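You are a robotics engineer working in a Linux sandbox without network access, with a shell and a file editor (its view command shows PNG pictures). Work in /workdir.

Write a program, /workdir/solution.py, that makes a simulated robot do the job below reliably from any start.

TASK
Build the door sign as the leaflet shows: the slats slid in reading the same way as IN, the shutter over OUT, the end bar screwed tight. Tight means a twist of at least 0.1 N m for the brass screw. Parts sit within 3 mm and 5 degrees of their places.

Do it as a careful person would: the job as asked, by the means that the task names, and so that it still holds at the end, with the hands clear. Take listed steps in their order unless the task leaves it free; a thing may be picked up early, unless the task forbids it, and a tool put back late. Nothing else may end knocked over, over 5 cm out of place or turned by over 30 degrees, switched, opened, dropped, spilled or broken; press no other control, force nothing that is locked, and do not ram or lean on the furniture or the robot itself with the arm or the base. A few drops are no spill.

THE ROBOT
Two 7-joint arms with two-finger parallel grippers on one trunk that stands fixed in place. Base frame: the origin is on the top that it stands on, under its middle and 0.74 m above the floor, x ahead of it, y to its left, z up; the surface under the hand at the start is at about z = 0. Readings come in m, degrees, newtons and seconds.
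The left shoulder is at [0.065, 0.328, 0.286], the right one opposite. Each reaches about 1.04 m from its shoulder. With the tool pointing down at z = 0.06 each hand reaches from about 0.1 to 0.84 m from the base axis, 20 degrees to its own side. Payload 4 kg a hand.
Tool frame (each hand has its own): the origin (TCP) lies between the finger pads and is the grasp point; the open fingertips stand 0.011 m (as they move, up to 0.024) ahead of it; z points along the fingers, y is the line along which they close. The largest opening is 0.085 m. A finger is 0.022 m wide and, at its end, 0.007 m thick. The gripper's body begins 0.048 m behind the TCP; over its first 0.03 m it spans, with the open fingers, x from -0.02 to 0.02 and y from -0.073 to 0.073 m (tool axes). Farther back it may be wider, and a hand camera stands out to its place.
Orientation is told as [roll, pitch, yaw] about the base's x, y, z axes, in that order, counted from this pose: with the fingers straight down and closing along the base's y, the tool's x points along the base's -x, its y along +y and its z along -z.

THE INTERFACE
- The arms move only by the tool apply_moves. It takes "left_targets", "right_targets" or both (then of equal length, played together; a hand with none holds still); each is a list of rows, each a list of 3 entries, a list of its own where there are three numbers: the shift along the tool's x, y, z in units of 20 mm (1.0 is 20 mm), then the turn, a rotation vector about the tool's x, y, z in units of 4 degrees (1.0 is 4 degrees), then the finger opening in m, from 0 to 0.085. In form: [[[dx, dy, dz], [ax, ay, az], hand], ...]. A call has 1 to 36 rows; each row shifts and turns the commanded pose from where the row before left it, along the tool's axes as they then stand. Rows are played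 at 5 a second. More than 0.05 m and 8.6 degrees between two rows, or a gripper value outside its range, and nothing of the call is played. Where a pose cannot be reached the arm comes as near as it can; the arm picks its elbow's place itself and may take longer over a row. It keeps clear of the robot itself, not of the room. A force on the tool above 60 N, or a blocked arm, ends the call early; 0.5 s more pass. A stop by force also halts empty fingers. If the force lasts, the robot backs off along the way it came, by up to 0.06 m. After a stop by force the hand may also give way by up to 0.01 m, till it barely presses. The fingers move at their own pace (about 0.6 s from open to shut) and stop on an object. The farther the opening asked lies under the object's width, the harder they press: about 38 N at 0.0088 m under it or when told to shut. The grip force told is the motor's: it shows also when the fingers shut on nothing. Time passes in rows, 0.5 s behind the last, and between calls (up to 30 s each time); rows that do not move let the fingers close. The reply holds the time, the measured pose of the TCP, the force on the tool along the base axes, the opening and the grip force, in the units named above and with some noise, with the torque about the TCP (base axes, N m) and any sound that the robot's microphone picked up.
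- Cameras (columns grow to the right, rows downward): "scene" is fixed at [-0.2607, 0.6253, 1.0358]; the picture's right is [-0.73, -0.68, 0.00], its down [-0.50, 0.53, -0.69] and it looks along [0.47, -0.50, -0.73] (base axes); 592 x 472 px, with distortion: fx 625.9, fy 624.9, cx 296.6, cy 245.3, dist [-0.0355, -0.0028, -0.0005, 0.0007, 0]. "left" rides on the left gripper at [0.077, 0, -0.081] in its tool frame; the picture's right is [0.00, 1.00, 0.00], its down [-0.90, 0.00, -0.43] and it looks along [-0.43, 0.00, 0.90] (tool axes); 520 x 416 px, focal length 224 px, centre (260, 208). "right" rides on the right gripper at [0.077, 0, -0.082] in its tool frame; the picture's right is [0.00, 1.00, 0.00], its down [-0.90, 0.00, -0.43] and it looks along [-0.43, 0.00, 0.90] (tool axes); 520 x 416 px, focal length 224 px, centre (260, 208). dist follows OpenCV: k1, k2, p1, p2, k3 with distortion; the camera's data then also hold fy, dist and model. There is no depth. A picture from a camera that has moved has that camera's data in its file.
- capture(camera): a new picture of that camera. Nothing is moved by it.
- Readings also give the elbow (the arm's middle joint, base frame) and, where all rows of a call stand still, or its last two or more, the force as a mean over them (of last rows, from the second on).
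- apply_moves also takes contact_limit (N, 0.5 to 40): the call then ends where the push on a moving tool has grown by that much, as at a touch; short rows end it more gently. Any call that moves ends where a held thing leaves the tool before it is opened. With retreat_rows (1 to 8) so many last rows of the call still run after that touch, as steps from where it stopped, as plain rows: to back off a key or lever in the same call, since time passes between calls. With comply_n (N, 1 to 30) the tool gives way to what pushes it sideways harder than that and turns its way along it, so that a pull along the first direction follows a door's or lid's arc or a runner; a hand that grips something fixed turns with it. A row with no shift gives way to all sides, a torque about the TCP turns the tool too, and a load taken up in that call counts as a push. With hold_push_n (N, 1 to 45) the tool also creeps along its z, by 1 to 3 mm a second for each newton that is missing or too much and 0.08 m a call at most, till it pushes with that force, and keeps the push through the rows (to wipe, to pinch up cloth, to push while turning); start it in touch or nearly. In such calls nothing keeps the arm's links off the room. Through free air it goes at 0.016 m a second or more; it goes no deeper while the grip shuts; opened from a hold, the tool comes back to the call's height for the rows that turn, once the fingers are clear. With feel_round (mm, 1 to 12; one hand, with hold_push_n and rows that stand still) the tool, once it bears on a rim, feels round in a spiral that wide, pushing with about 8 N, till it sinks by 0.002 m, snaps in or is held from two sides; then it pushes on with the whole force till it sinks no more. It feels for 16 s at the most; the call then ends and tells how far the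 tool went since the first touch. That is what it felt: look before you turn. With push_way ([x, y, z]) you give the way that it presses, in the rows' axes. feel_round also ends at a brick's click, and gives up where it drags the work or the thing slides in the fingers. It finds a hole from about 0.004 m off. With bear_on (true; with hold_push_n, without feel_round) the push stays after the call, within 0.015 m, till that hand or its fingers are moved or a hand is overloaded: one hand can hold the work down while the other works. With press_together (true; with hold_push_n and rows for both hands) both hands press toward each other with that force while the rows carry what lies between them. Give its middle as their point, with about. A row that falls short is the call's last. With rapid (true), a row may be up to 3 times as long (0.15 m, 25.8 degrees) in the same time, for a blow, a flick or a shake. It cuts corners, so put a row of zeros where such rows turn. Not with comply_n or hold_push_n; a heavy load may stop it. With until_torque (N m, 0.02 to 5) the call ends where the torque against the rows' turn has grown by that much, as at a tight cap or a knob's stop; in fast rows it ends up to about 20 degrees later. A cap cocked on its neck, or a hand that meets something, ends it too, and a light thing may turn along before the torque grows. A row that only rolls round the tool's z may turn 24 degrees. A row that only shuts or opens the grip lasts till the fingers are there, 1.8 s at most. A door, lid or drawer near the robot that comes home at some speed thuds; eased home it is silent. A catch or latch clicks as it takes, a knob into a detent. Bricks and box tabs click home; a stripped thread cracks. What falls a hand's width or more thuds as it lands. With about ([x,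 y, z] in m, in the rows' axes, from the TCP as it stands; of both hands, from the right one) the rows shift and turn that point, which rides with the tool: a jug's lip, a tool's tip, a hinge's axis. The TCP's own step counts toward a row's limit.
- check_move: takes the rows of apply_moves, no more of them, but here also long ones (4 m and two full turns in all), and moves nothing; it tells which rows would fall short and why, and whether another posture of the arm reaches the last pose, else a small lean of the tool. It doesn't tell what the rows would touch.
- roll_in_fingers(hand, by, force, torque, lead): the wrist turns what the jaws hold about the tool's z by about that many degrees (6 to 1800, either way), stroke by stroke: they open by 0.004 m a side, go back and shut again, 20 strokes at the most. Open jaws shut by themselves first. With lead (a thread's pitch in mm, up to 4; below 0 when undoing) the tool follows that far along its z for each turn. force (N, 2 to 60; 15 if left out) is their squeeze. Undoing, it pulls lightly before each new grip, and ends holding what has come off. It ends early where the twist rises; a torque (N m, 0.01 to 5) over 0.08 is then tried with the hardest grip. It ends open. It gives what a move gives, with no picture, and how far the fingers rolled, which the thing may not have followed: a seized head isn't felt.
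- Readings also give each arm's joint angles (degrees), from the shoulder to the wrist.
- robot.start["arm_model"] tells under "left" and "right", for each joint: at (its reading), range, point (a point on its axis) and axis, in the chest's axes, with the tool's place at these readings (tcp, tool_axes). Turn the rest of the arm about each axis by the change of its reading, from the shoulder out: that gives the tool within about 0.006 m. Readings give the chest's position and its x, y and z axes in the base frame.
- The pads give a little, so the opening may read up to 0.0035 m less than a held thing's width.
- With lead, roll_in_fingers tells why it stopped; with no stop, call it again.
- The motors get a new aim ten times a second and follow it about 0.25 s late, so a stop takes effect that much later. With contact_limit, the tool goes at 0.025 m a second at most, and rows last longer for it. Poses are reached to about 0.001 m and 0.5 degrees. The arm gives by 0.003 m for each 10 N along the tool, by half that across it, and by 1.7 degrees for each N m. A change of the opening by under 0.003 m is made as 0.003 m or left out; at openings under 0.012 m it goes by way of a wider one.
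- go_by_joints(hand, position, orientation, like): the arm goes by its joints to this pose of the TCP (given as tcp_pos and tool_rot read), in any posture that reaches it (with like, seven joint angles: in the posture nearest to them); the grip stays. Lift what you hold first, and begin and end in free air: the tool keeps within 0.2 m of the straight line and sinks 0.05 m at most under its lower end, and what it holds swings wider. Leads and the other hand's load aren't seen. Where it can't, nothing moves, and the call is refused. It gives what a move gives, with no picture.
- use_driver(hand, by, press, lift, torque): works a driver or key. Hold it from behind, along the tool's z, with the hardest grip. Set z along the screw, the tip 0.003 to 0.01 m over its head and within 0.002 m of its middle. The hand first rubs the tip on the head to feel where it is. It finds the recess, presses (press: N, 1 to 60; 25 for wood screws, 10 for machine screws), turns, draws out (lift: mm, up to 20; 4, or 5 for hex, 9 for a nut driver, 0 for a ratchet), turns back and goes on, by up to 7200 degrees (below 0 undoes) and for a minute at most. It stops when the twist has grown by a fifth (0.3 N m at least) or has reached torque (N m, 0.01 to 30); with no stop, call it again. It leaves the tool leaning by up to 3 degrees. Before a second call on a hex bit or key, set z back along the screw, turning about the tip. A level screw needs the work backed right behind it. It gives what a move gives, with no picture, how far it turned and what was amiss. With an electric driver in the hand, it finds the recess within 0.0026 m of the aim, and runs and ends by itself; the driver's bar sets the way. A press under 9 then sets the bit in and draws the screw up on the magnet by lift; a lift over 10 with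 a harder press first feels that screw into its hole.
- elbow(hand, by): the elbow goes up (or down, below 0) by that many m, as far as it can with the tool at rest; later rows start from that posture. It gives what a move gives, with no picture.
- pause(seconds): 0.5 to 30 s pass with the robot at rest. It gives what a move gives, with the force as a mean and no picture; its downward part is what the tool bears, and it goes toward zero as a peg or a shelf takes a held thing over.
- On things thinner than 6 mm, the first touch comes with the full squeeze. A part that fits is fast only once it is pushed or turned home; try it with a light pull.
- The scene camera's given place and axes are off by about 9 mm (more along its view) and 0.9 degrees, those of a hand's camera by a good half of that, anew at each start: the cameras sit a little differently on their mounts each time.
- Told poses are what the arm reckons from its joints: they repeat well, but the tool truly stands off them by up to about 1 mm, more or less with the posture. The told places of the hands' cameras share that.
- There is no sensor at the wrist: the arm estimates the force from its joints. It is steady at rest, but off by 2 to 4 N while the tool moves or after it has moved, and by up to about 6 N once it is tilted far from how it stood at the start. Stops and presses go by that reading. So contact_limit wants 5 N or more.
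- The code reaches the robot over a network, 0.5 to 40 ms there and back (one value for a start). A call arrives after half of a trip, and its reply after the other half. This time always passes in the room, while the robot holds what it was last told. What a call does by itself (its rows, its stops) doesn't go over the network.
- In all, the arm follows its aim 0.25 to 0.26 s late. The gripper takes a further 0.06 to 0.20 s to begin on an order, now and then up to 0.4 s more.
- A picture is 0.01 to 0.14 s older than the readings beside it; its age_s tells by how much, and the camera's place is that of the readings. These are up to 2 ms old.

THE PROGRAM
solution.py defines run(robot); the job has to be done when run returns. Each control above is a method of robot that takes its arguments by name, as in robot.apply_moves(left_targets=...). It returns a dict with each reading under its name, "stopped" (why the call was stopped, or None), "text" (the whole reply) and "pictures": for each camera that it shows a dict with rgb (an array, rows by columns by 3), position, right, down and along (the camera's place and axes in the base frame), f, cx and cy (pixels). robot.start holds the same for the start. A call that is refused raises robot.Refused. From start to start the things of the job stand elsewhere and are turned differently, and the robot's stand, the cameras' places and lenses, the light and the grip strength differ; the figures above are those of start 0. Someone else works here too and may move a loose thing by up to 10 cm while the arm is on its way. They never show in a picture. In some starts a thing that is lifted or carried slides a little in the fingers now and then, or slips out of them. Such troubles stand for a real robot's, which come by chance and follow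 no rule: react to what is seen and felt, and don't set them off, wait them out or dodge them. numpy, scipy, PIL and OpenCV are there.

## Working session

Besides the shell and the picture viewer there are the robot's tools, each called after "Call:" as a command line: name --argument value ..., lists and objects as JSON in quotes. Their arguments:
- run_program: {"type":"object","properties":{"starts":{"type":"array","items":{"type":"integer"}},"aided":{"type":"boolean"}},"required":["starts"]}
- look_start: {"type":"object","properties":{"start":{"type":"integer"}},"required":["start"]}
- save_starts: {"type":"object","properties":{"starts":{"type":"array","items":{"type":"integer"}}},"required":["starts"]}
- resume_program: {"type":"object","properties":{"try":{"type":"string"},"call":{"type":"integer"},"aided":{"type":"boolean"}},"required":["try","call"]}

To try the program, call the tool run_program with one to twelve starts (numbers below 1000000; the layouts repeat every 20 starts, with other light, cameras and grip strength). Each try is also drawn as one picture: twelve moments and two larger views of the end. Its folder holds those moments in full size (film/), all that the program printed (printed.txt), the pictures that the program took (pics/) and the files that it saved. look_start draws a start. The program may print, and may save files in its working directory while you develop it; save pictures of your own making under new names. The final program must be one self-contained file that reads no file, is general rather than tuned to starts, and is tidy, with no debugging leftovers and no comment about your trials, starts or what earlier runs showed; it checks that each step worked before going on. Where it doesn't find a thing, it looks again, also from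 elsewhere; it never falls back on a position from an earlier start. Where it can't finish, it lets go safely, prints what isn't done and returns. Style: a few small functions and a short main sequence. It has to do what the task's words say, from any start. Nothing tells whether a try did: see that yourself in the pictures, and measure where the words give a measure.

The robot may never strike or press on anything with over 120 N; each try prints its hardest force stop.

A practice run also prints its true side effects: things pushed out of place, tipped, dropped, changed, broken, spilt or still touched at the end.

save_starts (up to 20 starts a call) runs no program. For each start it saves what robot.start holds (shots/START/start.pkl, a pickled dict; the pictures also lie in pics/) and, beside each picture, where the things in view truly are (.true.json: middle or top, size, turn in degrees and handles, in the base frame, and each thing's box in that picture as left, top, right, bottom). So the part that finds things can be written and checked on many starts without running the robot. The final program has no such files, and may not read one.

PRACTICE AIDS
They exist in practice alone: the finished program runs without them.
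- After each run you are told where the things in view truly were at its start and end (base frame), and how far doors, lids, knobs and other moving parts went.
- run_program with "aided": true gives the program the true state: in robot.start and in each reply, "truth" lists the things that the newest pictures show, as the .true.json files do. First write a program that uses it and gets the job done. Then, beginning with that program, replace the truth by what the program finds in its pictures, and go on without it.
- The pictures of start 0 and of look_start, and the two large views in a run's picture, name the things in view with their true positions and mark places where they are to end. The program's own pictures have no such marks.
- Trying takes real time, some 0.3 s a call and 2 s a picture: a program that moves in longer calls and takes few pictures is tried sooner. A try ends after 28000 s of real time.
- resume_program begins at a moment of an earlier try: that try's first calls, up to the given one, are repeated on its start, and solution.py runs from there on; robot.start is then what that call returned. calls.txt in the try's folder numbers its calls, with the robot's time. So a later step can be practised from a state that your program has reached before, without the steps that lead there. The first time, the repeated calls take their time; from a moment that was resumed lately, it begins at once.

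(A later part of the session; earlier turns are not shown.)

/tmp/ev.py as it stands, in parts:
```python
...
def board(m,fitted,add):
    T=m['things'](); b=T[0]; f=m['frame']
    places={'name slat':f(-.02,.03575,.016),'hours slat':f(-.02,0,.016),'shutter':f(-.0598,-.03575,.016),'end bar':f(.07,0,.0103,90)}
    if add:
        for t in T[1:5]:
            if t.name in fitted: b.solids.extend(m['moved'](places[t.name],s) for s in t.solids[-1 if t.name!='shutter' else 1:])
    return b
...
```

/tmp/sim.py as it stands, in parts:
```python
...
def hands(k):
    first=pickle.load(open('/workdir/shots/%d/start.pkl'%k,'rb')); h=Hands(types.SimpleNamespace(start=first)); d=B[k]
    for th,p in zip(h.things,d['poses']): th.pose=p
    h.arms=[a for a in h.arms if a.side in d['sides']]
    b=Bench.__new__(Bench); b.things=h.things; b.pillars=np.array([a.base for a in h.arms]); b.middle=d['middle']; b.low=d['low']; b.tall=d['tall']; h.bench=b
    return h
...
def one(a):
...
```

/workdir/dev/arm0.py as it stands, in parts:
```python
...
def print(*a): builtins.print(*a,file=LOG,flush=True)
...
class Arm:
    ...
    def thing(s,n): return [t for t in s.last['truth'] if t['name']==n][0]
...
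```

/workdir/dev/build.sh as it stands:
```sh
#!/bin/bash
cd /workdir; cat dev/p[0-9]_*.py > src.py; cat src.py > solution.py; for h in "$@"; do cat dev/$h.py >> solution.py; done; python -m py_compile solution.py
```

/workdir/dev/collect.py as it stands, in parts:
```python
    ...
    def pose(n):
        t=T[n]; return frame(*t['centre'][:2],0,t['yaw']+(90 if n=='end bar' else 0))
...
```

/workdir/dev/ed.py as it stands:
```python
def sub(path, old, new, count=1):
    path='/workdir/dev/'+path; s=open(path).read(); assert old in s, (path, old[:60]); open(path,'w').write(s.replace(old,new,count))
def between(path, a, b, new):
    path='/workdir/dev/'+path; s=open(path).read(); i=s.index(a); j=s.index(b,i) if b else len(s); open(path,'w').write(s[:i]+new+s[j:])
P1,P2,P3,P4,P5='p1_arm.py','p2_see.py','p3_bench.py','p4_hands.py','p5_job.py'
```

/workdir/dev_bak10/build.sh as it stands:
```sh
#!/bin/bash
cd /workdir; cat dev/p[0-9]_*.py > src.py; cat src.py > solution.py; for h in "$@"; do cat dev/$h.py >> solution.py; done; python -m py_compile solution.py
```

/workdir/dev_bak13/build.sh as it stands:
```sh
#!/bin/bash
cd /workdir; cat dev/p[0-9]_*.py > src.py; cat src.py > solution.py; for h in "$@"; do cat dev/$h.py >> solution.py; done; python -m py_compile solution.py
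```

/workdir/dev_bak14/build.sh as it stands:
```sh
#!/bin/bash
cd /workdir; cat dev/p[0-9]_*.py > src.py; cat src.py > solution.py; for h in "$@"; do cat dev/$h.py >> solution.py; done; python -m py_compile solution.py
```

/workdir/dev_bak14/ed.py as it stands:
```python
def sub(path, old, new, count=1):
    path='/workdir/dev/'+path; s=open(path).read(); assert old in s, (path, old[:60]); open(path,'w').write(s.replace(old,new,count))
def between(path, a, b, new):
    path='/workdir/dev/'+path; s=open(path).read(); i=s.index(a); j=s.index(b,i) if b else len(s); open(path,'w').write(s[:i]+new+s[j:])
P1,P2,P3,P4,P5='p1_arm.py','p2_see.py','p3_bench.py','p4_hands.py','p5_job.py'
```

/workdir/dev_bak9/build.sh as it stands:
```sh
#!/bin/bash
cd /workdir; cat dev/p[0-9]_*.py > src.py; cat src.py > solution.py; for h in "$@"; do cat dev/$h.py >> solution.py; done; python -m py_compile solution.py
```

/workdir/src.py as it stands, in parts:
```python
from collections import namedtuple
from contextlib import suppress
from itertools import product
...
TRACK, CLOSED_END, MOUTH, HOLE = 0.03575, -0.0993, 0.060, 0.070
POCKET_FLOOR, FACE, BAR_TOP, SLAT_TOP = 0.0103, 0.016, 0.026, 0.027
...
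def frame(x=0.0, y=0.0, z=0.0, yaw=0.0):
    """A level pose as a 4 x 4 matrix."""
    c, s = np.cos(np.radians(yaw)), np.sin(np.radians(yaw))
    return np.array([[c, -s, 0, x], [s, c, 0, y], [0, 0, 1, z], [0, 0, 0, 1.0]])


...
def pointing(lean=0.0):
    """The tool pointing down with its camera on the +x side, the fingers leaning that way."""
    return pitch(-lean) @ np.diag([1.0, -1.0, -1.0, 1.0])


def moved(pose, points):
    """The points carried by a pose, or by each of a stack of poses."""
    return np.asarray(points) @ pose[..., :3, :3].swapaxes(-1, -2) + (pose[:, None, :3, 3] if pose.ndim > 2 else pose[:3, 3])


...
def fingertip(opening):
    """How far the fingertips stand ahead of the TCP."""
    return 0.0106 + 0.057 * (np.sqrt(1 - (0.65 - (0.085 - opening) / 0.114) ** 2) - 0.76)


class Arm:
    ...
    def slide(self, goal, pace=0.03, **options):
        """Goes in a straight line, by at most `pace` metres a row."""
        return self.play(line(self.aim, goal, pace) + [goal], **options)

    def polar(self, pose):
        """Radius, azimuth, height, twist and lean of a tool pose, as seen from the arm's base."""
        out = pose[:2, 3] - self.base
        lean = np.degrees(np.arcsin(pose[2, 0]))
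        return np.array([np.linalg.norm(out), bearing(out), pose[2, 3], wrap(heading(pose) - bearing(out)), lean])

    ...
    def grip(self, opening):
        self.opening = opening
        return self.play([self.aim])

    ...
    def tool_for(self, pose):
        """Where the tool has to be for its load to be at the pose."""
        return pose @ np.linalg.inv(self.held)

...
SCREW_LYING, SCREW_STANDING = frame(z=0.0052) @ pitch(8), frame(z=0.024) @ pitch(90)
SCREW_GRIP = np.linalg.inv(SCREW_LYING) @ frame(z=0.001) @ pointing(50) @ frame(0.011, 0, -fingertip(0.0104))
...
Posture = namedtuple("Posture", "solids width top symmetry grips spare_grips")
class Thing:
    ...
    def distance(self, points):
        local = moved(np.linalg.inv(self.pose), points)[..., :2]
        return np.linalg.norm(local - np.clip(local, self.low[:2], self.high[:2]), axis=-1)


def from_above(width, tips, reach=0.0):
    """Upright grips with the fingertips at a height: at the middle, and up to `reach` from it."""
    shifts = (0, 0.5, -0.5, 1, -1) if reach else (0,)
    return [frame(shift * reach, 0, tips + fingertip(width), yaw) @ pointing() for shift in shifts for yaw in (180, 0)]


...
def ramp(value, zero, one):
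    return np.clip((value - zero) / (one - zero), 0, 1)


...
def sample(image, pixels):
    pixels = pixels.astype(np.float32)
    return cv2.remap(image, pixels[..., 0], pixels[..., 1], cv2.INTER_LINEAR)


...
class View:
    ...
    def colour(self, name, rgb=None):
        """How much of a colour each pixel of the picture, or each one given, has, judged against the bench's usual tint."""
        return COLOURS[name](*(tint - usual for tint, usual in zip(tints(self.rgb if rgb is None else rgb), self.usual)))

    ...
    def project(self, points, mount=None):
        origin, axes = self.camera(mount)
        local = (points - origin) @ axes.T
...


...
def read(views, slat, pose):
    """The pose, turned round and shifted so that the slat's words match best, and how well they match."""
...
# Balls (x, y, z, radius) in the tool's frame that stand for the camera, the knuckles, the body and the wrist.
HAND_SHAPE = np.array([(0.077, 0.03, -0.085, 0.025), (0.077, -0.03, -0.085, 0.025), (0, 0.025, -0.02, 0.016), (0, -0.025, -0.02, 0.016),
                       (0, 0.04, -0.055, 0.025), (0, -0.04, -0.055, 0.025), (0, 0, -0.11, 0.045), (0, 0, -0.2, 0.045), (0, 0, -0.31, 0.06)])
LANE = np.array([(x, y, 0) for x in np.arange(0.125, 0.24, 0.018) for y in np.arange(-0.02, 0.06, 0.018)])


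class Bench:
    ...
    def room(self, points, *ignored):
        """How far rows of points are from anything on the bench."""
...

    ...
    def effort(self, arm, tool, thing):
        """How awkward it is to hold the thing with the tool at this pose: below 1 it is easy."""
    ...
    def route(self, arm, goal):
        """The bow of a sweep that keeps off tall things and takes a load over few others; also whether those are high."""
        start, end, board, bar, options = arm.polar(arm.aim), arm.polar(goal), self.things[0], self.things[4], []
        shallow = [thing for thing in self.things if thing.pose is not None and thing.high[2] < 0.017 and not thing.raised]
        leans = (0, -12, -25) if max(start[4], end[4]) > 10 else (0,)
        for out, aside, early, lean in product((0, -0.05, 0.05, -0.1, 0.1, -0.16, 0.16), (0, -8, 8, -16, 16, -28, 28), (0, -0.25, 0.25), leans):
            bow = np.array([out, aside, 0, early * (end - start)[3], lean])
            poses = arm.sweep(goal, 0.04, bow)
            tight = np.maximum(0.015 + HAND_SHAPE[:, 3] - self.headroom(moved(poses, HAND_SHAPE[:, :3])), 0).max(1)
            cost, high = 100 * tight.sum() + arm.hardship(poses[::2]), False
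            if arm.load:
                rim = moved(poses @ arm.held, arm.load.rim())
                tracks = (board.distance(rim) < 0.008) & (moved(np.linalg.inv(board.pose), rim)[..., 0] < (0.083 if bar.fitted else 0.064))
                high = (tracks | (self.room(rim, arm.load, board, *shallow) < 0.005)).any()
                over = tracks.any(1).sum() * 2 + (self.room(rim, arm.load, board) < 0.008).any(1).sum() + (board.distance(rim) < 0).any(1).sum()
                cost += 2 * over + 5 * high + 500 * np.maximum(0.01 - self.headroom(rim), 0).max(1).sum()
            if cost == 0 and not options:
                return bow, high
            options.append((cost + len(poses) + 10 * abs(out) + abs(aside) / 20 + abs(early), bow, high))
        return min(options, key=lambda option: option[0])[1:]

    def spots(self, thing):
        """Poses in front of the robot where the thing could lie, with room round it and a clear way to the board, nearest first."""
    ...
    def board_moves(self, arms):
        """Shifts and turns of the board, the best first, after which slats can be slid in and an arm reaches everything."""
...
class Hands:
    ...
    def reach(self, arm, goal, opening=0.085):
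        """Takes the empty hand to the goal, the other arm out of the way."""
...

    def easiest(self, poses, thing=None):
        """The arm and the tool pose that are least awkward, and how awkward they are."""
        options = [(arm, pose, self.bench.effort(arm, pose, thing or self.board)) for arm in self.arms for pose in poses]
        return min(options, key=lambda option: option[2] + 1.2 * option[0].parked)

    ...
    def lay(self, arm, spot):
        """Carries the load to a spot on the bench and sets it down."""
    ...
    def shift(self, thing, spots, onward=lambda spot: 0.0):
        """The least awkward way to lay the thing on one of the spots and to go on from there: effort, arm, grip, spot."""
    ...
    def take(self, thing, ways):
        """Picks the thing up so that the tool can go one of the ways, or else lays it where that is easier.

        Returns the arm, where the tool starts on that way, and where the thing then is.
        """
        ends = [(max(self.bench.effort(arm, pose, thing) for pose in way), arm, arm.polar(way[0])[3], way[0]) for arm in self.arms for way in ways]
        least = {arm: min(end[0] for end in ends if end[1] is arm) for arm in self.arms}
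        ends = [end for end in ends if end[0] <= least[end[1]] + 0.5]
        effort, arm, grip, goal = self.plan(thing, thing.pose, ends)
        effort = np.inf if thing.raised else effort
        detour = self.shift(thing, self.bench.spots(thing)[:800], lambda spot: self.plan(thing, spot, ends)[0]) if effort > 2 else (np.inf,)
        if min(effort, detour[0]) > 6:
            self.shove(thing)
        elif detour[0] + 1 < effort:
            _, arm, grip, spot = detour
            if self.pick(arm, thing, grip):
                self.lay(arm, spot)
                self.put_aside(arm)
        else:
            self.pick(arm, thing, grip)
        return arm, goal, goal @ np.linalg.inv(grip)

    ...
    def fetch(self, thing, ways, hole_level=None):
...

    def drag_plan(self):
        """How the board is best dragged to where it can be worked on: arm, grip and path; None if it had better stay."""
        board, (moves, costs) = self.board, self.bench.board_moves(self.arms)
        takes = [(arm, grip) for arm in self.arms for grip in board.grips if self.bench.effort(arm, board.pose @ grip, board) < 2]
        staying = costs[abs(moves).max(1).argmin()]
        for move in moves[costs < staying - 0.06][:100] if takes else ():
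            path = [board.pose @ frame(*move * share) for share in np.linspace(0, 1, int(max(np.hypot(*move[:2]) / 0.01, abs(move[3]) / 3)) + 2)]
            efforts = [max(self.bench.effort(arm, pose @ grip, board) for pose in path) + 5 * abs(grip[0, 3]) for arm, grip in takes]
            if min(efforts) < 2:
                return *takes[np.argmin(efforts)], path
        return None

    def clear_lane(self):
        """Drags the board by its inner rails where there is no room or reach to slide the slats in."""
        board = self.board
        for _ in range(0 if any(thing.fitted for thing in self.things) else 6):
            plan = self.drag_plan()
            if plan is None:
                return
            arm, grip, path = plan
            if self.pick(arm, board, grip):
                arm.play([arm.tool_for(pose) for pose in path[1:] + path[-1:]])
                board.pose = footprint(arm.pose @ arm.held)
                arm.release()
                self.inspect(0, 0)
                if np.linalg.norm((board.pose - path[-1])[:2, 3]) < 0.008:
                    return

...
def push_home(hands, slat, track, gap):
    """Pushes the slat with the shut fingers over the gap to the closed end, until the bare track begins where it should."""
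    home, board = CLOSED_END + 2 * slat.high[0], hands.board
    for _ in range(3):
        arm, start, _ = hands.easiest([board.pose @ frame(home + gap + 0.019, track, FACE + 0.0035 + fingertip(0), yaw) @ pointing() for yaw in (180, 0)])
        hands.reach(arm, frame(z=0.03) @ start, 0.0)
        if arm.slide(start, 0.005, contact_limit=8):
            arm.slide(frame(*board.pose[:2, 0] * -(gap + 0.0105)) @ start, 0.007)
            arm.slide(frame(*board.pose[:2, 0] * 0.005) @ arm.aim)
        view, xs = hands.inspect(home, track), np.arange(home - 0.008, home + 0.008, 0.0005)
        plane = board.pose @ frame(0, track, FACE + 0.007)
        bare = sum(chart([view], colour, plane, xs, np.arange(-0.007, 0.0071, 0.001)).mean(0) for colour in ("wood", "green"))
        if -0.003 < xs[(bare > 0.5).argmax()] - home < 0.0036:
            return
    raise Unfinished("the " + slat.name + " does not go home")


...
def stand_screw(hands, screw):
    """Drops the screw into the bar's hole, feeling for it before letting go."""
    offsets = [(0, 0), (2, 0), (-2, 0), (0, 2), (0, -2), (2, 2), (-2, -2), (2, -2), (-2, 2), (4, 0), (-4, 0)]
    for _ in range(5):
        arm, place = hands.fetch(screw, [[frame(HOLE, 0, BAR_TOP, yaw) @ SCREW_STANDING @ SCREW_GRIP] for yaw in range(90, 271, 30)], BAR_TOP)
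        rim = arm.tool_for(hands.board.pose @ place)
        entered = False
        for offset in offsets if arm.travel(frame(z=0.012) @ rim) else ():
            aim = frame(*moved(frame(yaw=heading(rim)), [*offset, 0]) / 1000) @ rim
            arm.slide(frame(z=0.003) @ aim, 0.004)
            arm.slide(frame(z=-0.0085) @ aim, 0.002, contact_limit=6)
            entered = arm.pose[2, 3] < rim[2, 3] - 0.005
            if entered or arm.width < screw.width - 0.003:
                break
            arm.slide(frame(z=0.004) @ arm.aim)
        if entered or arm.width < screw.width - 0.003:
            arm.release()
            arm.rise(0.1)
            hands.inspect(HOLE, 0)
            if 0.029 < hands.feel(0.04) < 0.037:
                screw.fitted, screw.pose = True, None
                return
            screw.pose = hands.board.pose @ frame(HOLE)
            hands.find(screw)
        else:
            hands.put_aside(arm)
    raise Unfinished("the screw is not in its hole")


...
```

View /tmp/o2.png

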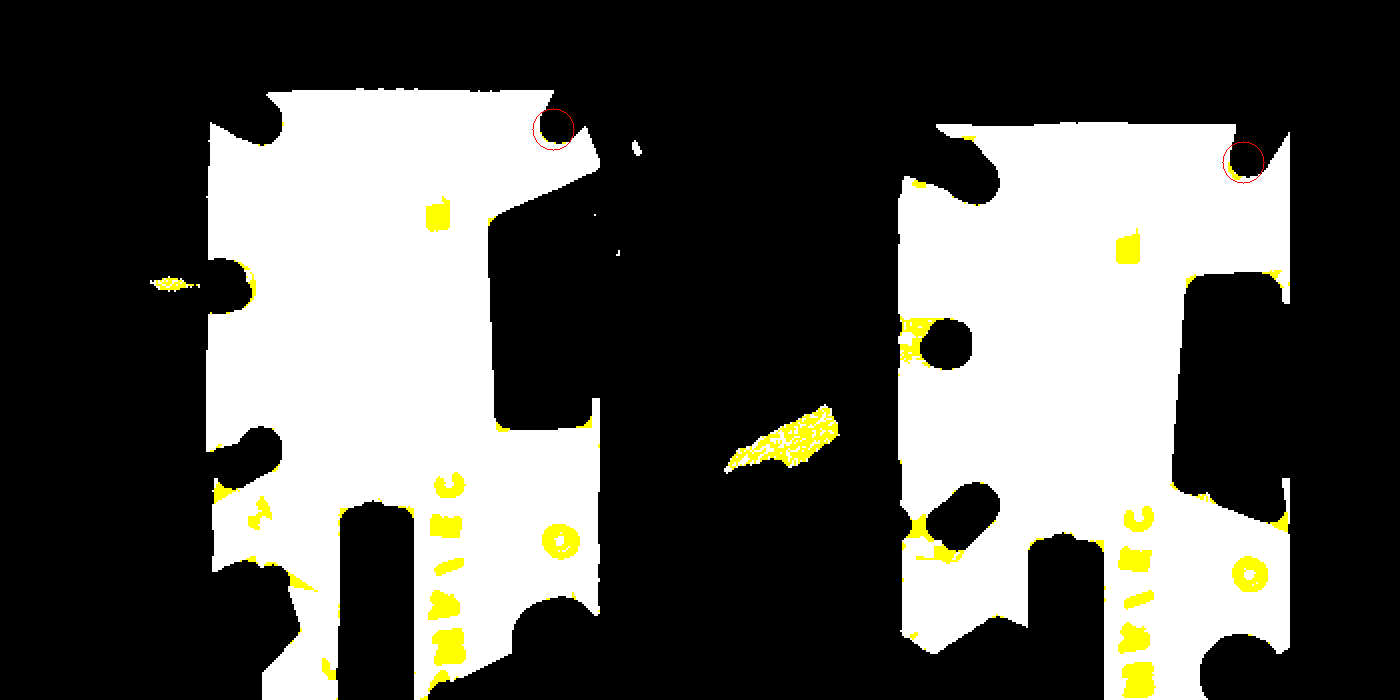

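View /tmp/o.png

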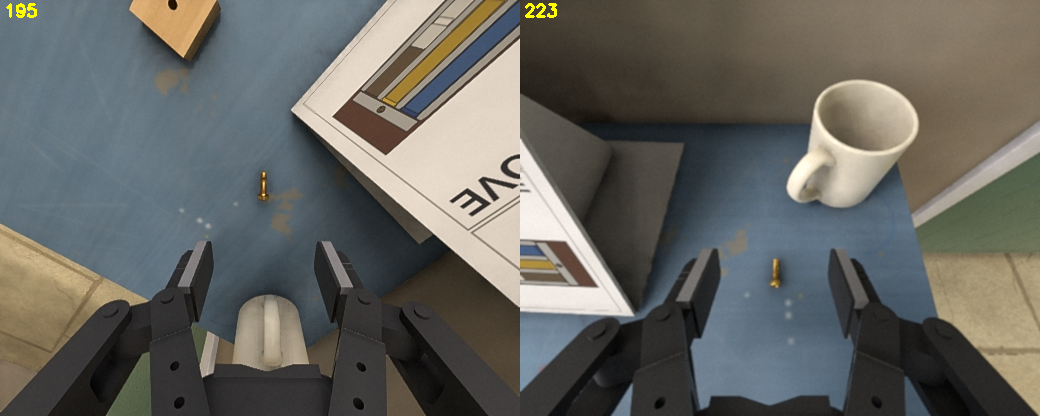

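```bash
cd /workdir/dev; cat > e.py <<'E'
from ed import *
between(P4,'''    def drag_plan(self):''','''    def clear_lane(self):''','''    def hindrance(self, pose):
        """How much too awkward it is to set in the slats and to push them home with the board at this pose."""
        worst = 2.0
        for half, track in ((0.08, TRACK), (0.08, 0), (0.04, -TRACK)):
            for xs, yaws in (([MOUTH + half], [180]), ([MOUTH + 2 * half, CLOSED_END + 2 * half], [180, 0])):
                ways = [[pose @ frame(x, track, 0.045, yaw) @ pointing() for x in xs] for yaw in yaws]
                worst = max(worst, min(max(self.bench.effort(arm, tool, self.board) for tool in way) for arm in self.arms for way in ways))
        return (worst - 2) / 5

    def drag_plan(self):
        """How the board is best dragged to where it can be worked on: arm, grip and path; None if it had better stay."""
        board, (moves, costs) = self.board, self.bench.board_moves(self.arms)
        takes = [(arm, grip) for arm in self.arms for grip in board.grips if self.bench.effort(arm, board.pose @ grip, board) < 2]
        least, plan = costs[abs(moves).max(1).argmin()] + self.hindrance(board.pose) - 0.06, None
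        for move, cost in zip(moves[:300] if takes else (), costs):
            if cost < least and (cost := cost + self.hindrance(board.pose @ frame(*move))) < least:
                path = [board.pose @ frame(*move * share) for share in np.linspace(0, 1, int(max(np.hypot(*move[:2]) / 0.01, abs(move[3]) / 3)) + 2)]
                efforts = [max(self.bench.effort(arm, pose @ grip, board) for pose in path[::-3]) + 5 * abs(grip[0, 3]) for arm, grip in takes]
                if min(efforts) < 2:
                    least, plan = cost, (*takes[np.argmin(efforts)], path)
        return plan

''')
sub(P4,'''    def easiest(self, poses, thing=None):
        """The arm and the tool pose that are least awkward, and how awkward they are."""
        options = [(arm, pose, self.bench.effort(arm, pose, thing or self.board)) for arm in self.arms for pose in poses]
''','''    def easiest(self, poses, thing=None, onward=()):
        """The arm and the tool pose that are least awkward, also after the onward shifts, and how awkward they are."""
        options = [(arm, pose, max(self.bench.effort(arm, shift @ pose, thing or self.board) for shift in (frame(), *onward)))
                   for arm in self.arms for pose in poses]
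''')
sub(P5,'''        arm, start, _ = hands.easiest([board.pose @ frame(home + gap + 0.019, track, FACE + 0.0035 + fingertip(0), yaw) @ pointing() for yaw in (180, 0)])
''','''        behind, push = board.pose @ frame(home + gap + 0.019, track, FACE + 0.0035 + fingertip(0)), frame(*board.pose[:2, 0] * -(gap + 0.0105))
        arm, start, _ = hands.easiest([behind @ frame(yaw=yaw) @ pointing() for yaw in (180, 0)], onward=[push])
''')
sub(P5,'''arm.slide(frame(*board.pose[:2, 0] * -(gap + 0.0105)) @ start, 0.007)''','''arm.slide(push @ start, 0.007)''')
E
python3 e.py; cd ..; dev/build.sh log; cd /tmp; cat > sim3.py <<'E'
from sim import *
import time
def timed(a):
    t=time.process_time(); r=one(a); return '%s [%.0fs]'%(r,time.process_time()-t)
if __name__=='__main__':
    cases=[(int(l.split()[0]),int(l.split()[1]),.085) for l in open('sim2.txt') if 'BAD' in l]+[(k,0,0) for k in range(20)]+[(1,150,.1)]
    with Pool(2) as P:
        for l in P.imap(timed,cases): print(l,flush=True)
E
time python3 sim3.py; python3 -V
```

```text
0 120 0.09 drag(r g0 [20, 60, 30])  [5s]
4 280 0.09 drag(l g-44 [80, 20, 15])  [4s]
5 20 0.09 drag(l g0 [20, -20, -15])  [4s]
5 40 0.09 drag(l g0 [40, -100, 135])  [4s]
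5 60 0.09 drag(l g0 [80, -80, 120])  [4s]
5 80 0.09 drag(l g0 [60, 40, 120])  [5s]
5 100 0.09 drag(l g0 [240, 20, -165])  [5s]
5 280 0.09 drag(l g22 [-120, -60, 105])  [4s]
5 340 0.09 drag(l g0 [-40, 0, -15])  [4s]
6 20 0.09 drag(r g0 [-140, -120, -45])  [4s]
6 340 0.09 drag(r g0 [-240, -60, 30])  [4s]
7 280 0.09 drag(r g0 [-160, -180, 60])  [4s]
10 0 0.09 drag(r g44 [40, 240, -90]) BAD pushsh 2.3 [4s]
10 20 0.09 drag(r g0 [-80, -20, 45])  [4s]
10 100 0.09 drag(l g-82 [-160, 0, 150])  [4s]
10 140 0.09 drag(r g0 [-140, -60, -60])  [4s]
10 320 0.09 drag(r g0 [80, 160, -90])  [5s]
10 340 0.09 drag(r g22 [100, 200, -105])  [4s]
11 340 0.09 drag(l g44 [-40, 20, 15])  [5s]
16 0 0.09 drag(l g22 [-100, -60, 15])  [5s]
16 40 0.09 drag(l g0 [-80, 60, 60])  [4s]
0 0 0.00 drag(r g0 [0, 20, 0])  [4s]
1 0 0.00 drag(r g-44 [-160, 0, 30])  [4s]
2 0 0.00 drag(r g0 [-20, 60, -45])  [5s]
3 0 0.00 drag(r g0 [-20, 0, 0])  [4s]
4 0 0.00 drag(r g0 [0, -40, 0])  [6s]
5 0 0.00 drag(l g0 [-40, 40, 90])  [5s]
6 0 0.00 drag(r g0 [0, 0, -15])  [6s]
7 0 0.00 drag(l g0 [-20, 0, 45])  [5s]
8 0 0.00 drag(r g0 [0, 20, 15])  [5s]
9 0 0.00 drag(l g0 [0, 0, -15])  [6s]
10 0 0.00 drag(r g0 [-40, 20, -60])  [5s]
11 0 0.00  [4s]
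12 0 0.00  [4s]
13 0 0.00 drag(r g0 [-20, -80, -15])  [5s]
14 0 0.00 drag(r g0 [20, 40, -75])  [4s]
15 0 0.00  [5s]
16 0 0.00 drag(r g0 [40, 40, -60])  [4s]
17 0 0.00 drag(l g0 [-20, 40, -45])  [5s]
18 0 0.00 drag(r g0 [-20, 0, -60])  [4s]
19 0 0.00 drag(l g0 [0, -20, 30])  [4s]
1 150 0.10 drag(r g-82 [-100, 0, -105])  [4s]
Python 3.13.15
real	1m59.742s
user	2m57.709s
sys	0m11.561s
```

```bash
cd /workdir; dev/build.sh; python3 -m pyflakes src.py 2>&1 | head; awk 'length>140 {print FILENAME":"FNR": "length}' src.py | wc -l; awk 'length>150 {print FNR": "length": "$0}' src.py; python3 - <<'E'
import ast,re,collections
s=open('/workdir/src.py').read(); t=ast.parse(s)
names=collections.Counter(re.findall(r'[A-Za-z_]\w*',s))
defs=set()
for n in ast.walk(t):
    if isinstance(n,(ast.FunctionDef,ast.ClassDef)): defs.add(n.name)
    if isinstance(n,ast.Name) and isinstance(n.ctx,ast.Store): defs.add(n.id)
    if isinstance(n,ast.Attribute) and isinstance(n.ctx,ast.Store): defs.add(n.attr)
print([d for d in defs if names[d]<2])
for f in ast.walk(t):
    if isinstance(f,ast.FunctionDef):
        st={n.id for n in ast.walk(f) if isinstance(n,ast.Name) and isinstance(n.ctx,ast.Store)}|{a.arg for a in f.args.args}
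        ld={n.id for n in ast.walk(f) if isinstance(n,ast.Name) and isinstance(n.ctx,ast.Load)}
        if st-ld-{'_','self'}: print(f.name,st-ld)
        if f.end_lineno-f.lineno>27: print('long',f.name,f.end_lineno-f.lineno)
E
grep -n "#" src.py
```

```text
python3.13: No module named pyflakes
24
434: 157:         link = [(x, y, z) for x in (-0.02, 0.021) for y, z in ((half - 0.003, knuckle), (half + 0.029, knuckle), (half / 2 + 0.051, -0.055), (0.012, -0.05))]
1075: 152:             arm, pose, _ = self.easiest([before @ frame(x, y, 0.125, yaw) @ frame(-0.077) @ pointing() for yaw in (180, 135, 225, 90, 270, 45, 315, 0)])
[]
plain {'light'}
long search 28
long start_in_track 31
long play 32
12:# The board's frame: x runs as the words read, from the closed end to the mouth; z = 0 is the bench.
15:# The screwdriver is worked to and fro by so many degrees each way.
282:# The ink of the slats' words, in cells of 2 x 3 mm.
291:# From the screw's own frame (origin in the head, x towards the tip) to where it lies or stands on the bench.
294:# Likewise for the screwdriver, whose own frame is in its tip.
299:# One way for a thing to rest: its convex solids, its width between the fingers, the height of its top face,
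300:# the turn after which it looks the same, the grips for fitting it and those that will do for shifting it.
621:# Balls (x, y, z, radius) in the tool's frame that stand for the camera, the knuckles, the body and the wrist.
```

```bash
cd /workdir; cp src.py /tmp/src_before.py; awk 'length>138 {print FILENAME":"FNR":"$0}' dev/p[0-9]_*.py
```

```text
dev/p2_see.py:80:    face_down = Posture([solid * [1, 1, -1] + [0, 0, 0.011] for solid in slat], 0.031, 0.011, 180, by_an_end, from_above(0.031, 0.0042, 0.055))
dev/p2_see.py:81:    shutter = Posture(shutter + [block(-5, 5, 10.5, 11, 21)], 0.025, 0.011, 180, from_above(0.025, 0.0042), from_above(0.025, 0.0042, 0.027))
dev/p2_see.py:95:    across = [frame(x, 0, 0.0145, yaw) @ pointing(lean) @ frame(z=-0.013) for x in (-0.045, -0.06) for yaw in (0, 180) for lean in (0, 20, -20)]
dev/p2_see.py:148:    "brass": lambda w, v, light: ramp(w, 0.25, 0.5) * ramp(v, -0.12, -0.04) * np.maximum(ramp(w / 2 - light, 0.25, 0.45), ramp(w, 0.7, 0.9)),
dev/p2_see.py:166:        pad = [(x, half + y, tip + z) for x in (-0.013, 0.014) for y, z in ((-0.003, 0.002), (0.011, 0.002), (0.018, -0.054), (-0.003, -0.054))]
dev/p2_see.py:167:        link = [(x, y, z) for x in (-0.02, 0.021) for y, z in ((half - 0.003, knuckle), (half + 0.029, knuckle), (half / 2 + 0.051, -0.055), (0.012, -0.05))]
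dev/p2_see.py:228:        apart, *inside = [cv2.matchTemplate(layer, mask / mask.sum(), cv2.TM_CCORR) for layer, mask in zip([around] + layers, [ring, *masks])]
dev/p2_see.py:253:    inside, outside = (sample(view.colour(shade), view.project(moved(pose, middles[:, None] + ring * np.c_[np.cos(turns), np.sin(turns), 0 * turns])))
dev/p3_bench.py:5:                       (0, 0.04, -0.055, 0.025), (0, -0.04, -0.055, 0.025), (0, 0, -0.11, 0.045), (0, 0, -0.2, 0.045), (0, 0, -0.31, 0.06)])
dev/p3_bench.py:25:        self.low, self.tall = ((cv2.distanceTransform(1 - layer, cv2.DIST_L2, 5) - cv2.distanceTransform(layer, cv2.DIST_L2, 5)) * self.STEP
dev/p3_bench.py:61:        for out, aside, early, lean in product((0, -0.05, 0.05, -0.1, 0.1, -0.16, 0.16), (0, -8, 8, -16, 16, -28, 28), (0, -0.25, 0.25), leans):
dev/p3_bench.py:68:                tracks = (board.distance(rim) < 0.008) & (moved(np.linalg.inv(board.pose), rim)[..., 0] < (0.083 if bar.fitted else 0.064))
dev/p3_bench.py:70:                over = tracks.any(1).sum() * 2 + (self.room(rim, arm.load, board) < 0.008).any(1).sum() + (board.distance(rim) < 0).any(1).sum()
dev/p3_bench.py:83:        lane = np.linalg.norm(poses[:, None, :2, 3] - moved(board.pose, LANE)[:, :2], axis=-1).min(1) * (1 if thing.top > 0.012 else np.inf)
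dev/p4_hands.py:109:                self.reach(arm, min(poses, key=lambda pose: self.bench.effort(arm, pose, self.board) + abs(arm.polar(pose)[3] - twist) / 100))
dev/p4_hands.py:123:        spots = sorted((last + (x, y) for x in np.arange(-0.4, 0.5, 0.1) for y in np.arange(-0.4, 0.5, 0.1)), key=lambda s: np.linalg.norm(s - last))
dev/p4_hands.py:241:                self.lay(arm, min(self.bench.spots(thing)[:800], key=lambda spot: max(self.bench.effort(arm, arm.tool_for(spot), thing), 0.5)))
dev/p4_hands.py:247:        takes = {arm: [(self.bench.effort(arm, pose @ grip, thing), arm.polar(pose @ grip)[3], grip) for grip in thing.grips] for arm in self.arms}
dev/p4_hands.py:272:        ends = [(max(self.bench.effort(arm, pose, thing) for pose in way), arm, arm.polar(way[0])[3], way[0]) for arm in self.arms for way in ways]
dev/p4_hands.py:277:        detour = self.shift(thing, self.bench.spots(thing)[:800], lambda spot: self.plan(thing, spot, ends)[0]) if effort > 2 else (np.inf,)
dev/p4_hands.py:348:            arm, pose, _ = self.easiest([before @ frame(x, y, 0.125, yaw) @ frame(-0.077) @ pointing() for yaw in (180, 135, 225, 90, 270, 45, 315, 0)])
dev/p4_hands.py:359:        starts = [frame(shift) for shift in (0, -0.008, -0.016, -0.024, -0.032)] + [frame(HOLE, yaw=turn) @ frame(-HOLE) for turn in (-6, -12, -18)]
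dev/p4_hands.py:361:        pose, share = max([(pose, share * (np.linalg.norm((pose - self.board.pose)[:2, 3]) < 0.042)) for pose, share in fits], key=lambda fit: fit[1])
dev/p4_hands.py:382:                worst = max(worst, min(max(self.bench.effort(arm, tool, self.board) for tool in way) for arm in self.arms for way in ways))
dev/p4_hands.py:392:                path = [board.pose @ frame(*move * share) for share in np.linspace(0, 1, int(max(np.hypot(*move[:2]) / 0.01, abs(move[3]) / 3)) + 2)]
dev/p4_hands.py:393:                efforts = [max(self.bench.effort(arm, pose @ grip, board) for pose in path[::-3]) + 5 * abs(grip[0, 3]) for arm, grip in takes]
dev/p5_job.py:48:        behind, push = board.pose @ frame(home + gap + 0.019, track, FACE + 0.0035 + fingertip(0)), frame(*board.pose[:2, 0] * -(gap + 0.0105))
dev/p5_job.py:75:    arm, pose, _ = hands.easiest([hands.board.pose @ frame(HOLE, -TRACK, FACE + 0.001 + fingertip(0.02), yaw) @ pointing() for yaw in (90, -90)])
dev/p5_job.py:138:        arm, place = hands.fetch(screw, [[frame(HOLE, 0, BAR_TOP, yaw) @ SCREW_STANDING @ SCREW_GRIP] for yaw in range(90, 271, 30)], BAR_TOP)
dev/p5_job.py:166:        arm, pose, _ = hands.easiest([hands.board.pose @ frame(HOLE + 0.006, 0, BAR_TOP + fingertip(0.02), yaw) @ pointing() for yaw in (0, 180)])
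```

```bash
cd /workdir/dev; cat > e.py <<'E'
from ed import *
def brk(P,start,at,indent):
    """line break before `at` in the one line that begins with `start`"""
    path='/workdir/dev/'+P; L=open(path).read().split('\n'); i=[k for k,l in enumerate(L) if l.strip().startswith(start)]; assert len(i)==1,(start,i)
    l=L[i[0]]; k=l.index(at); col=l.index(indent)+len(indent)
    L[i[0]]=l[:k].rstrip()+'\n'+' '*col+l[k:]; open(path,'w').write('\n'.join(L))
brk(P2,'face_down = Posture','by_an_end, from','Posture(')
brk(P2,'shutter = Posture','from_above(0.025, 0.0042),','Posture(')
brk(P2,'across = ','for x in','= [')
sub(P2,'''    "brass": lambda w, v, light: ramp(w, 0.25, 0.5) * ramp(v, -0.12, -0.04) * np.maximum(ramp(w / 2 - light, 0.25, 0.45), ramp(w, 0.7, 0.9)),''',
'''    "brass": lambda w, v, light: (ramp(w, 0.25, 0.5) * ramp(v, -0.12, -0.04)
                                  * np.maximum(ramp(w / 2 - light, 0.25, 0.45), ramp(w, 0.7, 0.9))),''')
brk(P2,'pad = ','for y, z','= [')
brk(P2,'link = ','for y, z','= [')
brk(P2,'apart, *inside','for layer, mask','= [')
sub(P2,'''    inside, outside = (sample(view.colour(shade), view.project(moved(pose, middles[:, None] + ring * np.c_[np.cos(turns), np.sin(turns), 0 * turns])))
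''','''    circle = np.c_[np.cos(turns), np.sin(turns), 0 * turns]
    inside, outside = (sample(view.colour(shade), view.project(moved(pose, middles[:, None] + ring * circle)))
''')
between(P3,'HAND_SHAPE = ','LANE =','''HAND_SHAPE = np.array([(0.077, 0.03, -0.085, 0.025), (0.077, -0.03, -0.085, 0.025),
                       (0, 0.025, -0.02, 0.016), (0, -0.025, -0.02, 0.016), (0, 0.04, -0.055, 0.025), (0, -0.04, -0.055, 0.025),
                       (0, 0, -0.11, 0.045), (0, 0, -0.2, 0.045), (0, 0, -0.31, 0.06)])
# Points in front of the board's mouth over which the slats pass.
''')
sub(P3,'''        leans = (0, -12, -25) if max(start[4], end[4]) > 10 else (0,)
        for out, aside, early, lean in product((0, -0.05, 0.05, -0.1, 0.1, -0.16, 0.16), (0, -8, 8, -16, 16, -28, 28), (0, -0.25, 0.25), leans):
''','''        outs, asides = (0, -0.05, 0.05, -0.1, 0.1, -0.16, 0.16), (0, -8, 8, -16, 16, -28, 28)
        leans = (0, -12, -25) if max(start[4], end[4]) > 10 else (0,)
        for out, aside, early, lean in product(outs, asides, (0, -0.25, 0.25), leans):
''')
sub(P3,'''                over = tracks.any(1).sum() * 2 + (self.room(rim, arm.load, board) < 0.008).any(1).sum() + (board.distance(rim) < 0).any(1).sum()
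''','''                over = (tracks.any(1).sum() * 2 + (self.room(rim, arm.load, board) < 0.008).any(1).sum()
                        + (board.distance(rim) < 0).any(1).sum())
''')
sub(P4,'''                self.reach(arm, min(poses, key=lambda pose: self.bench.effort(arm, pose, self.board) + abs(arm.polar(pose)[3] - twist) / 100))
''','''                costs = [self.bench.effort(arm, pose, self.board) + abs(arm.polar(pose)[3] - twist) / 100 for pose in poses]
                self.reach(arm, poses[np.argmin(costs)])
''')
sub(P4,'''        spots = sorted((last + (x, y) for x in np.arange(-0.4, 0.5, 0.1) for y in np.arange(-0.4, 0.5, 0.1)), key=lambda s: np.linalg.norm(s - last))
        seen = []
        for spot in spots:
''','''        ticks, seen = np.arange(-0.4, 0.5, 0.1), []
        for spot in sorted((last + (x, y) for x in ticks for y in ticks), key=lambda spot: np.linalg.norm(spot - last)):
''')
sub(P4,'''                self.lay(arm, min(self.bench.spots(thing)[:800], key=lambda spot: max(self.bench.effort(arm, arm.tool_for(spot), thing), 0.5)))
''','''                spots = self.bench.spots(thing)[:800]
                self.lay(arm, min(spots, key=lambda spot: max(self.bench.effort(arm, arm.tool_for(spot), thing), 0.5)))
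''')
brk(P4,'takes = {arm','for arm in self.arms','= {')
brk(P4,'ends = [(max(','for arm in self.arms','= [')
sub(P4,'''        effort = np.inf if thing.raised else effort
        detour = self.shift(thing, self.bench.spots(thing)[:800], lambda spot: self.plan(thing, spot, ends)[0]) if effort > 2 else (np.inf,)
''','''        effort, detour = np.inf if thing.raised else effort, (np.inf,)
        if effort > 2:
            detour = self.shift(thing, self.bench.spots(thing)[:800], lambda spot: self.plan(thing, spot, ends)[0])
''')
brk(P4,'arm, pose, _ = self.easiest([before','for yaw in','easiest([')
sub(P4,'''        starts = [frame(shift) for shift in (0, -0.008, -0.016, -0.024, -0.032)] + [frame(HOLE, yaw=turn) @ frame(-HOLE) for turn in (-6, -12, -18)]
''','''        starts = [frame(shift) for shift in (0, -0.008, -0.016, -0.024, -0.032)]
        starts += [frame(HOLE, yaw=turn) @ frame(-HOLE) for turn in (-6, -12, -18)]
''')
brk(P4,'pose, share = max([(pose','key=lambda','max(')
sub(P4,'''                worst = max(worst, min(max(self.bench.effort(arm, tool, self.board) for tool in way) for arm in self.arms for way in ways))
''','''                efforts = [max(self.bench.effort(arm, tool, self.board) for tool in way) for arm in self.arms for way in ways]
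                worst = max(worst, min(efforts))
''')
sub(P4,'''                path = [board.pose @ frame(*move * share) for share in np.linspace(0, 1, int(max(np.hypot(*move[:2]) / 0.01, abs(move[3]) / 3)) + 2)]
''','''                steps = int(max(np.hypot(*move[:2]) / 0.01, abs(move[3]) / 3)) + 2
                path = [board.pose @ frame(*move * share) for share in np.linspace(0, 1, steps)]
''')
brk(P4,'efforts = [max(self.bench.effort(arm, pose @ grip, board)','for arm, grip in takes','= [')
sub(P5,'''        behind, push = board.pose @ frame(home + gap + 0.019, track, FACE + 0.0035 + fingertip(0)), frame(*board.pose[:2, 0] * -(gap + 0.0105))
''','''        behind = board.pose @ frame(home + gap + 0.019, track, FACE + 0.0035 + fingertip(0))
        push = frame(*board.pose[:2, 0] * -(gap + 0.0105))
''')
brk(P5,'arm, pose, _ = hands.easiest([hands.board.pose @ frame(HOLE, -TRACK','for yaw in','easiest([')
brk(P5,'arm, pose, _ = hands.easiest([hands.board.pose @ frame(HOLE + 0.006','for yaw in','easiest([')
sub(P5,'''    for _ in range(5):
        arm, place = hands.fetch(screw, [[frame(HOLE, 0, BAR_TOP, yaw) @ SCREW_STANDING @ SCREW_GRIP] for yaw in range(90, 271, 30)], BAR_TOP)
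''','''    ways = [[frame(HOLE, 0, BAR_TOP, yaw) @ SCREW_STANDING @ SCREW_GRIP] for yaw in range(90, 271, 30)]
    for _ in range(5):
        arm, place = hands.fetch(screw, ways, BAR_TOP)
''')
sub(P1,'from collections import namedtuple\n','''"""Builds the door sign: two slats, the shutter, the end bar and its screw.

Everything is found with the hand cameras and looked at again just before it is touched. A part that was moved,
has slipped or has fallen is searched for and taken anew. Poses are 4 x 4 matrices in the base frame; lengths are
in metres (in millimetres for `block` and `rod`) and angles in degrees.
"""
from collections import namedtuple
''')
E
python3 e.py; cd ..; dev/build.sh; awk 'length>141' src.py; diff /tmp/src_before.py src.py | grep -c '^>' ; diff /tmp/src_before.py src.py | grep '^>' | cut -c1-150; rm -rf dev_bak15; cp -r dev dev_bak15
```

```text
63
> """Builds the door sign: two slats, the shutter, the end bar and its screw.
> 
> Everything is found with the hand cameras and looked at again just before it is touched. A part that was moved,
> has slipped or has fallen is searched for and taken anew. Poses are 4 x 4 matrices in the base frame; lengths are
> in metres (in millimetres for `block` and `rod`) and angles in degrees.
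> """
>     face_down = Posture([solid * [1, 1, -1] + [0, 0, 0.011] for solid in slat], 0.031, 0.011, 180,
>                         by_an_end, from_above(0.031, 0.0042, 0.055))
>     shutter = Posture(shutter + [block(-5, 5, 10.5, 11, 21)], 0.025, 0.011, 180,
>                       from_above(0.025, 0.0042), from_above(0.025, 0.0042, 0.027))
>     across = [frame(x, 0, 0.0145, yaw) @ pointing(lean) @ frame(z=-0.013)
>               for x in (-0.045, -0.06) for yaw in (0, 180) for lean in (0, 20, -20)]
>     "brass": lambda w, v, light: (ramp(w, 0.25, 0.5) * ramp(v, -0.12, -0.04)
>                                   * np.maximum(ramp(w / 2 - light, 0.25, 0.45), ramp(w, 0.7, 0.9))),
>         pad = [(x, half + y, tip + z) for x in (-0.013, 0.014)
>                for y, z in ((-0.003, 0.002), (0.011, 0.002), (0.018, -0.054), (-0.003, -0.054))]
>         link = [(x, y, z) for x in (-0.02, 0.021)
>                 for y, z in ((half - 0.003, knuckle), (half + 0.029, knuckle), (half / 2 + 0.051, -0.055), (0.012, -0.05))]
>         apart, *inside = [cv2.matchTemplate(layer, mask / mask.sum(), cv2.TM_CCORR)
>                           for layer, mask in zip([around] + layers, [ring, *masks])]
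>     circle = np.c_[np.cos(turns), np.sin(turns), 0 * turns]
>     inside, outside = (sample(view.colour(shade), view.project(moved(pose, middles[:, None] + ring * circle)))
> HAND_SHAPE = np.array([(0.077, 0.03, -0.085, 0.025), (0.077, -0.03, -0.085, 0.025),
>                        (0, 0.025, -0.02, 0.016), (0, -0.025, -0.02, 0.016), (0, 0.04, -0.055, 0.025), (0, -0.04, -0.055, 0.025),
>                        (0, 0, -0.11, 0.045), (0, 0, -0.2, 0.045), (0, 0, -0.31, 0.06)])
> # Points in front of the board's mouth over which the slats pass.
>         outs, asides = (0, -0.05, 0.05, -0.1, 0.1, -0.16, 0.16), (0, -8, 8, -16, 16, -28, 28)
>         for out, aside, early, lean in product(outs, asides, (0, -0.25, 0.25), leans):
>                 over = (tracks.any(1).sum() * 2 + (self.room(rim, arm.load, board) < 0.008).any(1).sum()
>                         + (board.distance(rim) < 0).any(1).sum())
>                 costs = [self.bench.effort(arm, pose, self.board) + abs(arm.polar(pose)[3] - twist) / 100 for pose in poses]
>                 self.reach(arm, poses[np.argmin(costs)])
>         ticks, seen = np.arange(-0.4, 0.5, 0.1), []
>         for spot in sorted((last + (x, y) for x in ticks for y in ticks), key=lambda spot: np.linalg.norm(spot - last)):
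>                 spots = self.bench.spots(thing)[:800]
>                 self.lay(arm, min(spots, key=lambda spot: max(self.bench.effort(arm, arm.tool_for(spot), thing), 0.5)))
>         takes = {arm: [(self.bench.effort(arm, pose @ grip, thing), arm.polar(pose @ grip)[3], grip) for grip in thing.grips]
>                  for arm in self.arms}
>         ends = [(max(self.bench.effort(arm, pose, thing) for pose in way), arm, arm.polar(way[0])[3], way[0])
>                 for arm in self.arms for way in ways]
>         effort, detour = np.inf if thing.raised else effort, (np.inf,)
>         if effort > 2:
>             detour = self.shift(thing, self.bench.spots(thing)[:800], lambda spot: self.plan(thing, spot, ends)[0])
>             arm, pose, _ = self.easiest([before @ frame(x, y, 0.125, yaw) @ frame(-0.077) @ pointing()
>                                          for yaw in (180, 135, 225, 90, 270, 45, 315, 0)])
>         starts = [frame(shift) for shift in (0, -0.008, -0.016, -0.024, -0.032)]
>         starts += [frame(HOLE, yaw=turn) @ frame(-HOLE) for turn in (-6, -12, -18)]
>         pose, share = max([(pose, share * (np.linalg.norm((pose - self.board.pose)[:2, 3]) < 0.042)) for pose, share in fits],
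>                           key=lambda fit: fit[1])
>                 efforts = [max(self.bench.effort(arm, tool, self.board) for tool in way) for arm in self.arms for way in ways]
>                 worst = max(worst, min(efforts))
>                 steps = int(max(np.hypot(*move[:2]) / 0.01, abs(move[3]) / 3)) + 2
>                 path = [board.pose @ frame(*move * share) for share in np.linspace(0, 1, steps)]
>                 efforts = [max(self.bench.effort(arm, pose @ grip, board) for pose in path[::-3]) + 5 * abs(grip[0, 3])
>                            for arm, grip in takes]
>         behind = board.pose @ frame(home + gap + 0.019, track, FACE + 0.0035 + fingertip(0))
>         push = frame(*board.pose[:2, 0] * -(gap + 0.0105))
>     arm, pose, _ = hands.easiest([hands.board.pose @ frame(HOLE, -TRACK, FACE + 0.001 + fingertip(0.02), yaw) @ pointing()
>                                   for yaw in (90, -90)])
>     ways = [[frame(HOLE, 0, BAR_TOP, yaw) @ SCREW_STANDING @ SCREW_GRIP] for yaw in range(90, 271, 30)]
>         arm, place = hands.fetch(screw, ways, BAR_TOP)
>         arm, pose, _ = hands.easiest([hands.board.pose @ frame(HOLE + 0.006, 0, BAR_TOP + fingertip(0.02), yaw) @ pointing()
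>                                       for yaw in (0, 180)])
```

```bash
cd /workdir; dev/build.sh log
```

```text
(no output)
```

Call:
run_program --starts '[161,165,170]' --aided true

```text
start 161: the program ran to its end; ended at 1024 s after 639 calls; force stops 0; side effects: none; picture: runs/071_start161/film.png
truly, at the start (base frame, m): door sign board middle [0.157, -0.571, 0.012], turned 113.0 degrees; name slat middle [0.436, -0.445, 0.006], turned -104.0 degrees; hours slat middle [0.306, -0.578, 0.006], turned -82.0 degrees; shutter middle [0.432, -0.586, 0.011], turned -5.0 degrees; end bar middle [0.325, -0.424, 0.008], turned 134.0 degrees; brass screw middle [0.398, -0.844, 0.004], turned -90.0 degrees; letter i middle [0.441, -0.04, 0.008], turned -110.0 degrees; letter a middle [0.433, 0.04, 0.008], turned -80.0 degrees; name board middle [0.298, 0.08, 0.013], turned -90.0 degrees; letter e middle [0.433, -0.12, 0.008], turned -84.0 degrees; letter m middle [0.441, 0.12, 0.008], turned -95.0 degrees; letter c middle [0.441, -0.199, 0.008], turned -104.0 degrees; letter s middle [0.433, 0.2, 0.008], turned -75.0 degrees; steel parts dish middle [0.64, 0.08, 0.021], turned 90.0 degrees; cross screwdriver middle [0.338, -0.293, 0.015], turned 162.0 degrees; insulating tape middle [0.66, -0.09, 0.01], turned 90.0 degrees
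truly, at the end (base frame, m): door sign board middle [0.134, -0.58, 0.012], turned 5.0 degrees; name slat middle [0.111, -0.546, 0.022], turned 5.0 degrees; hours slat middle [0.114, -0.582, 0.022], turned 5.0 degrees; shutter middle [0.077, -0.622, 0.027], turned -175.0 degrees; end bar middle [0.204, -0.574, 0.018], turned 5.0 degrees; brass screw middle [0.203, -0.574, 0.017], turned 74.0 degrees

start 165: the program ran to its end; ended at 1690 s after 1057 calls; force stops 0; side effects: none; picture: runs/071_start165/film.png
truly, at the start (base frame, m): door sign board middle [0.158, -0.128, 0.012], turned -79.0 degrees; name slat middle [0.373, 0.074, 0.006], turned -101.0 degrees; hours slat middle [0.189, 0.079, 0.006], turned -46.0 degrees; shutter middle [0.356, -0.141, 0.011], turned -113.0 degrees; end bar middle [0.428, -0.329, 0.008], turned 137.0 degrees; leaflet middle [0.568, 0.035, 0.133], turned -93.0 degrees; mug middle [0.6, -0.41, 0.048], turned 130.0 degrees; light switch rocker middle [0.686, -0.4, 0.553], turned to 7.0 degrees (shut -7.0, open 7.0); screw holder middle [0.368, -0.235, 0.009], turned -90.0 degrees
truly, at the end (base frame, m): door sign board middle [0.183, -0.055, 0.012], turned -17.0 degrees; name slat middle [0.174, -0.015, 0.022], turned -17.0 degrees; hours slat middle [0.164, -0.05, 0.022], turned -17.0 degrees; shutter middle [0.114, -0.072, 0.027], turned 163.0 degrees; name board middle [0.248, 0.58, 0.013], turned -90.0 degrees; letter a middle [0.383, 0.54, 0.008], turned -80.0 degrees; letter i middle [0.391, 0.46, 0.008], turned -110.0 degrees; letter e middle [0.383, 0.38, 0.008], turned -84.0 degrees; cross screwdriver middle [0.222, 0.201, 0.015], turned 173.0 degrees
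truly, parts that move: light switch rocker turns from -7 (shut) to 7 (open) degrees: 7 at the start, 7 to 7 on the way, 7 at the end

start 170: the program ran to its end; ended at 1105 s after 669 calls; force stops 0; side effects: none; picture: runs/071_start170/film.png
truly, at the start (base frame, m): door sign board middle [0.216, 0.128, 0.012], turned 91.0 degrees; name slat middle [0.435, 0.146, 0.006], turned -86.0 degrees; hours slat middle [0.37, 0.138, 0.006], turned -84.0 degrees; shutter middle [0.269, -0.05, 0.011], turned -139.0 degrees; end bar middle [0.385, -0.08, 0.008], turned 98.0 degrees; brass screw middle [0.423, 0.009, 0.004], turned -145.0 degrees; screw holder middle [0.368, -0.135, 0.009], turned -90.0 degrees; leaflet middle [0.582, 0.07, 0.133], turned -90.0 degrees; letter c middle [0.391, 0.401, 0.008], turned -104.0 degrees; letter e middle [0.383, 0.48, 0.008], turned -84.0 degrees; cross screwdriver middle [0.32, 0.297, 0.015], turned 179.0 degrees; insulating tape middle [0.61, 0.51, 0.01], turned 90.0 degrees; letter i middle [0.391, 0.56, 0.008], turned -110.0 degrees; mug middle [0.6, -0.31, 0.048], turned 130.0 degrees; letter a middle [0.383, 0.64, 0.008], turned -80.0 degrees; steel parts dish middle [0.59, 0.68, 0.021], turned 90.0 degrees
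truly, at the end (base frame, m): door sign board middle [0.189, 0.096, 0.012], turned 22.0 degrees; name slat middle [0.157, 0.121, 0.022], turned 22.0 degrees; hours slat middle [0.17, 0.088, 0.022], turned 22.0 degrees; shutter middle [0.146, 0.039, 0.027], turned -158.0 degrees; end bar middle [0.254, 0.121, 0.018], turned -158.0 degrees; brass screw middle [0.254, 0.122, 0.017], turned 101.0 degrees; name board middle [0.248, 0.68, 0.013], turned -90.0 degrees; letter e middle [0.383, 0.48, 0.008], turned -84.0 degrees; cross screwdriver middle [0.322, 0.297, 0.015], turned 179.0 degrees; letter c middle [0.391, 0.401, 0.008], turned -104.0 degrees
```

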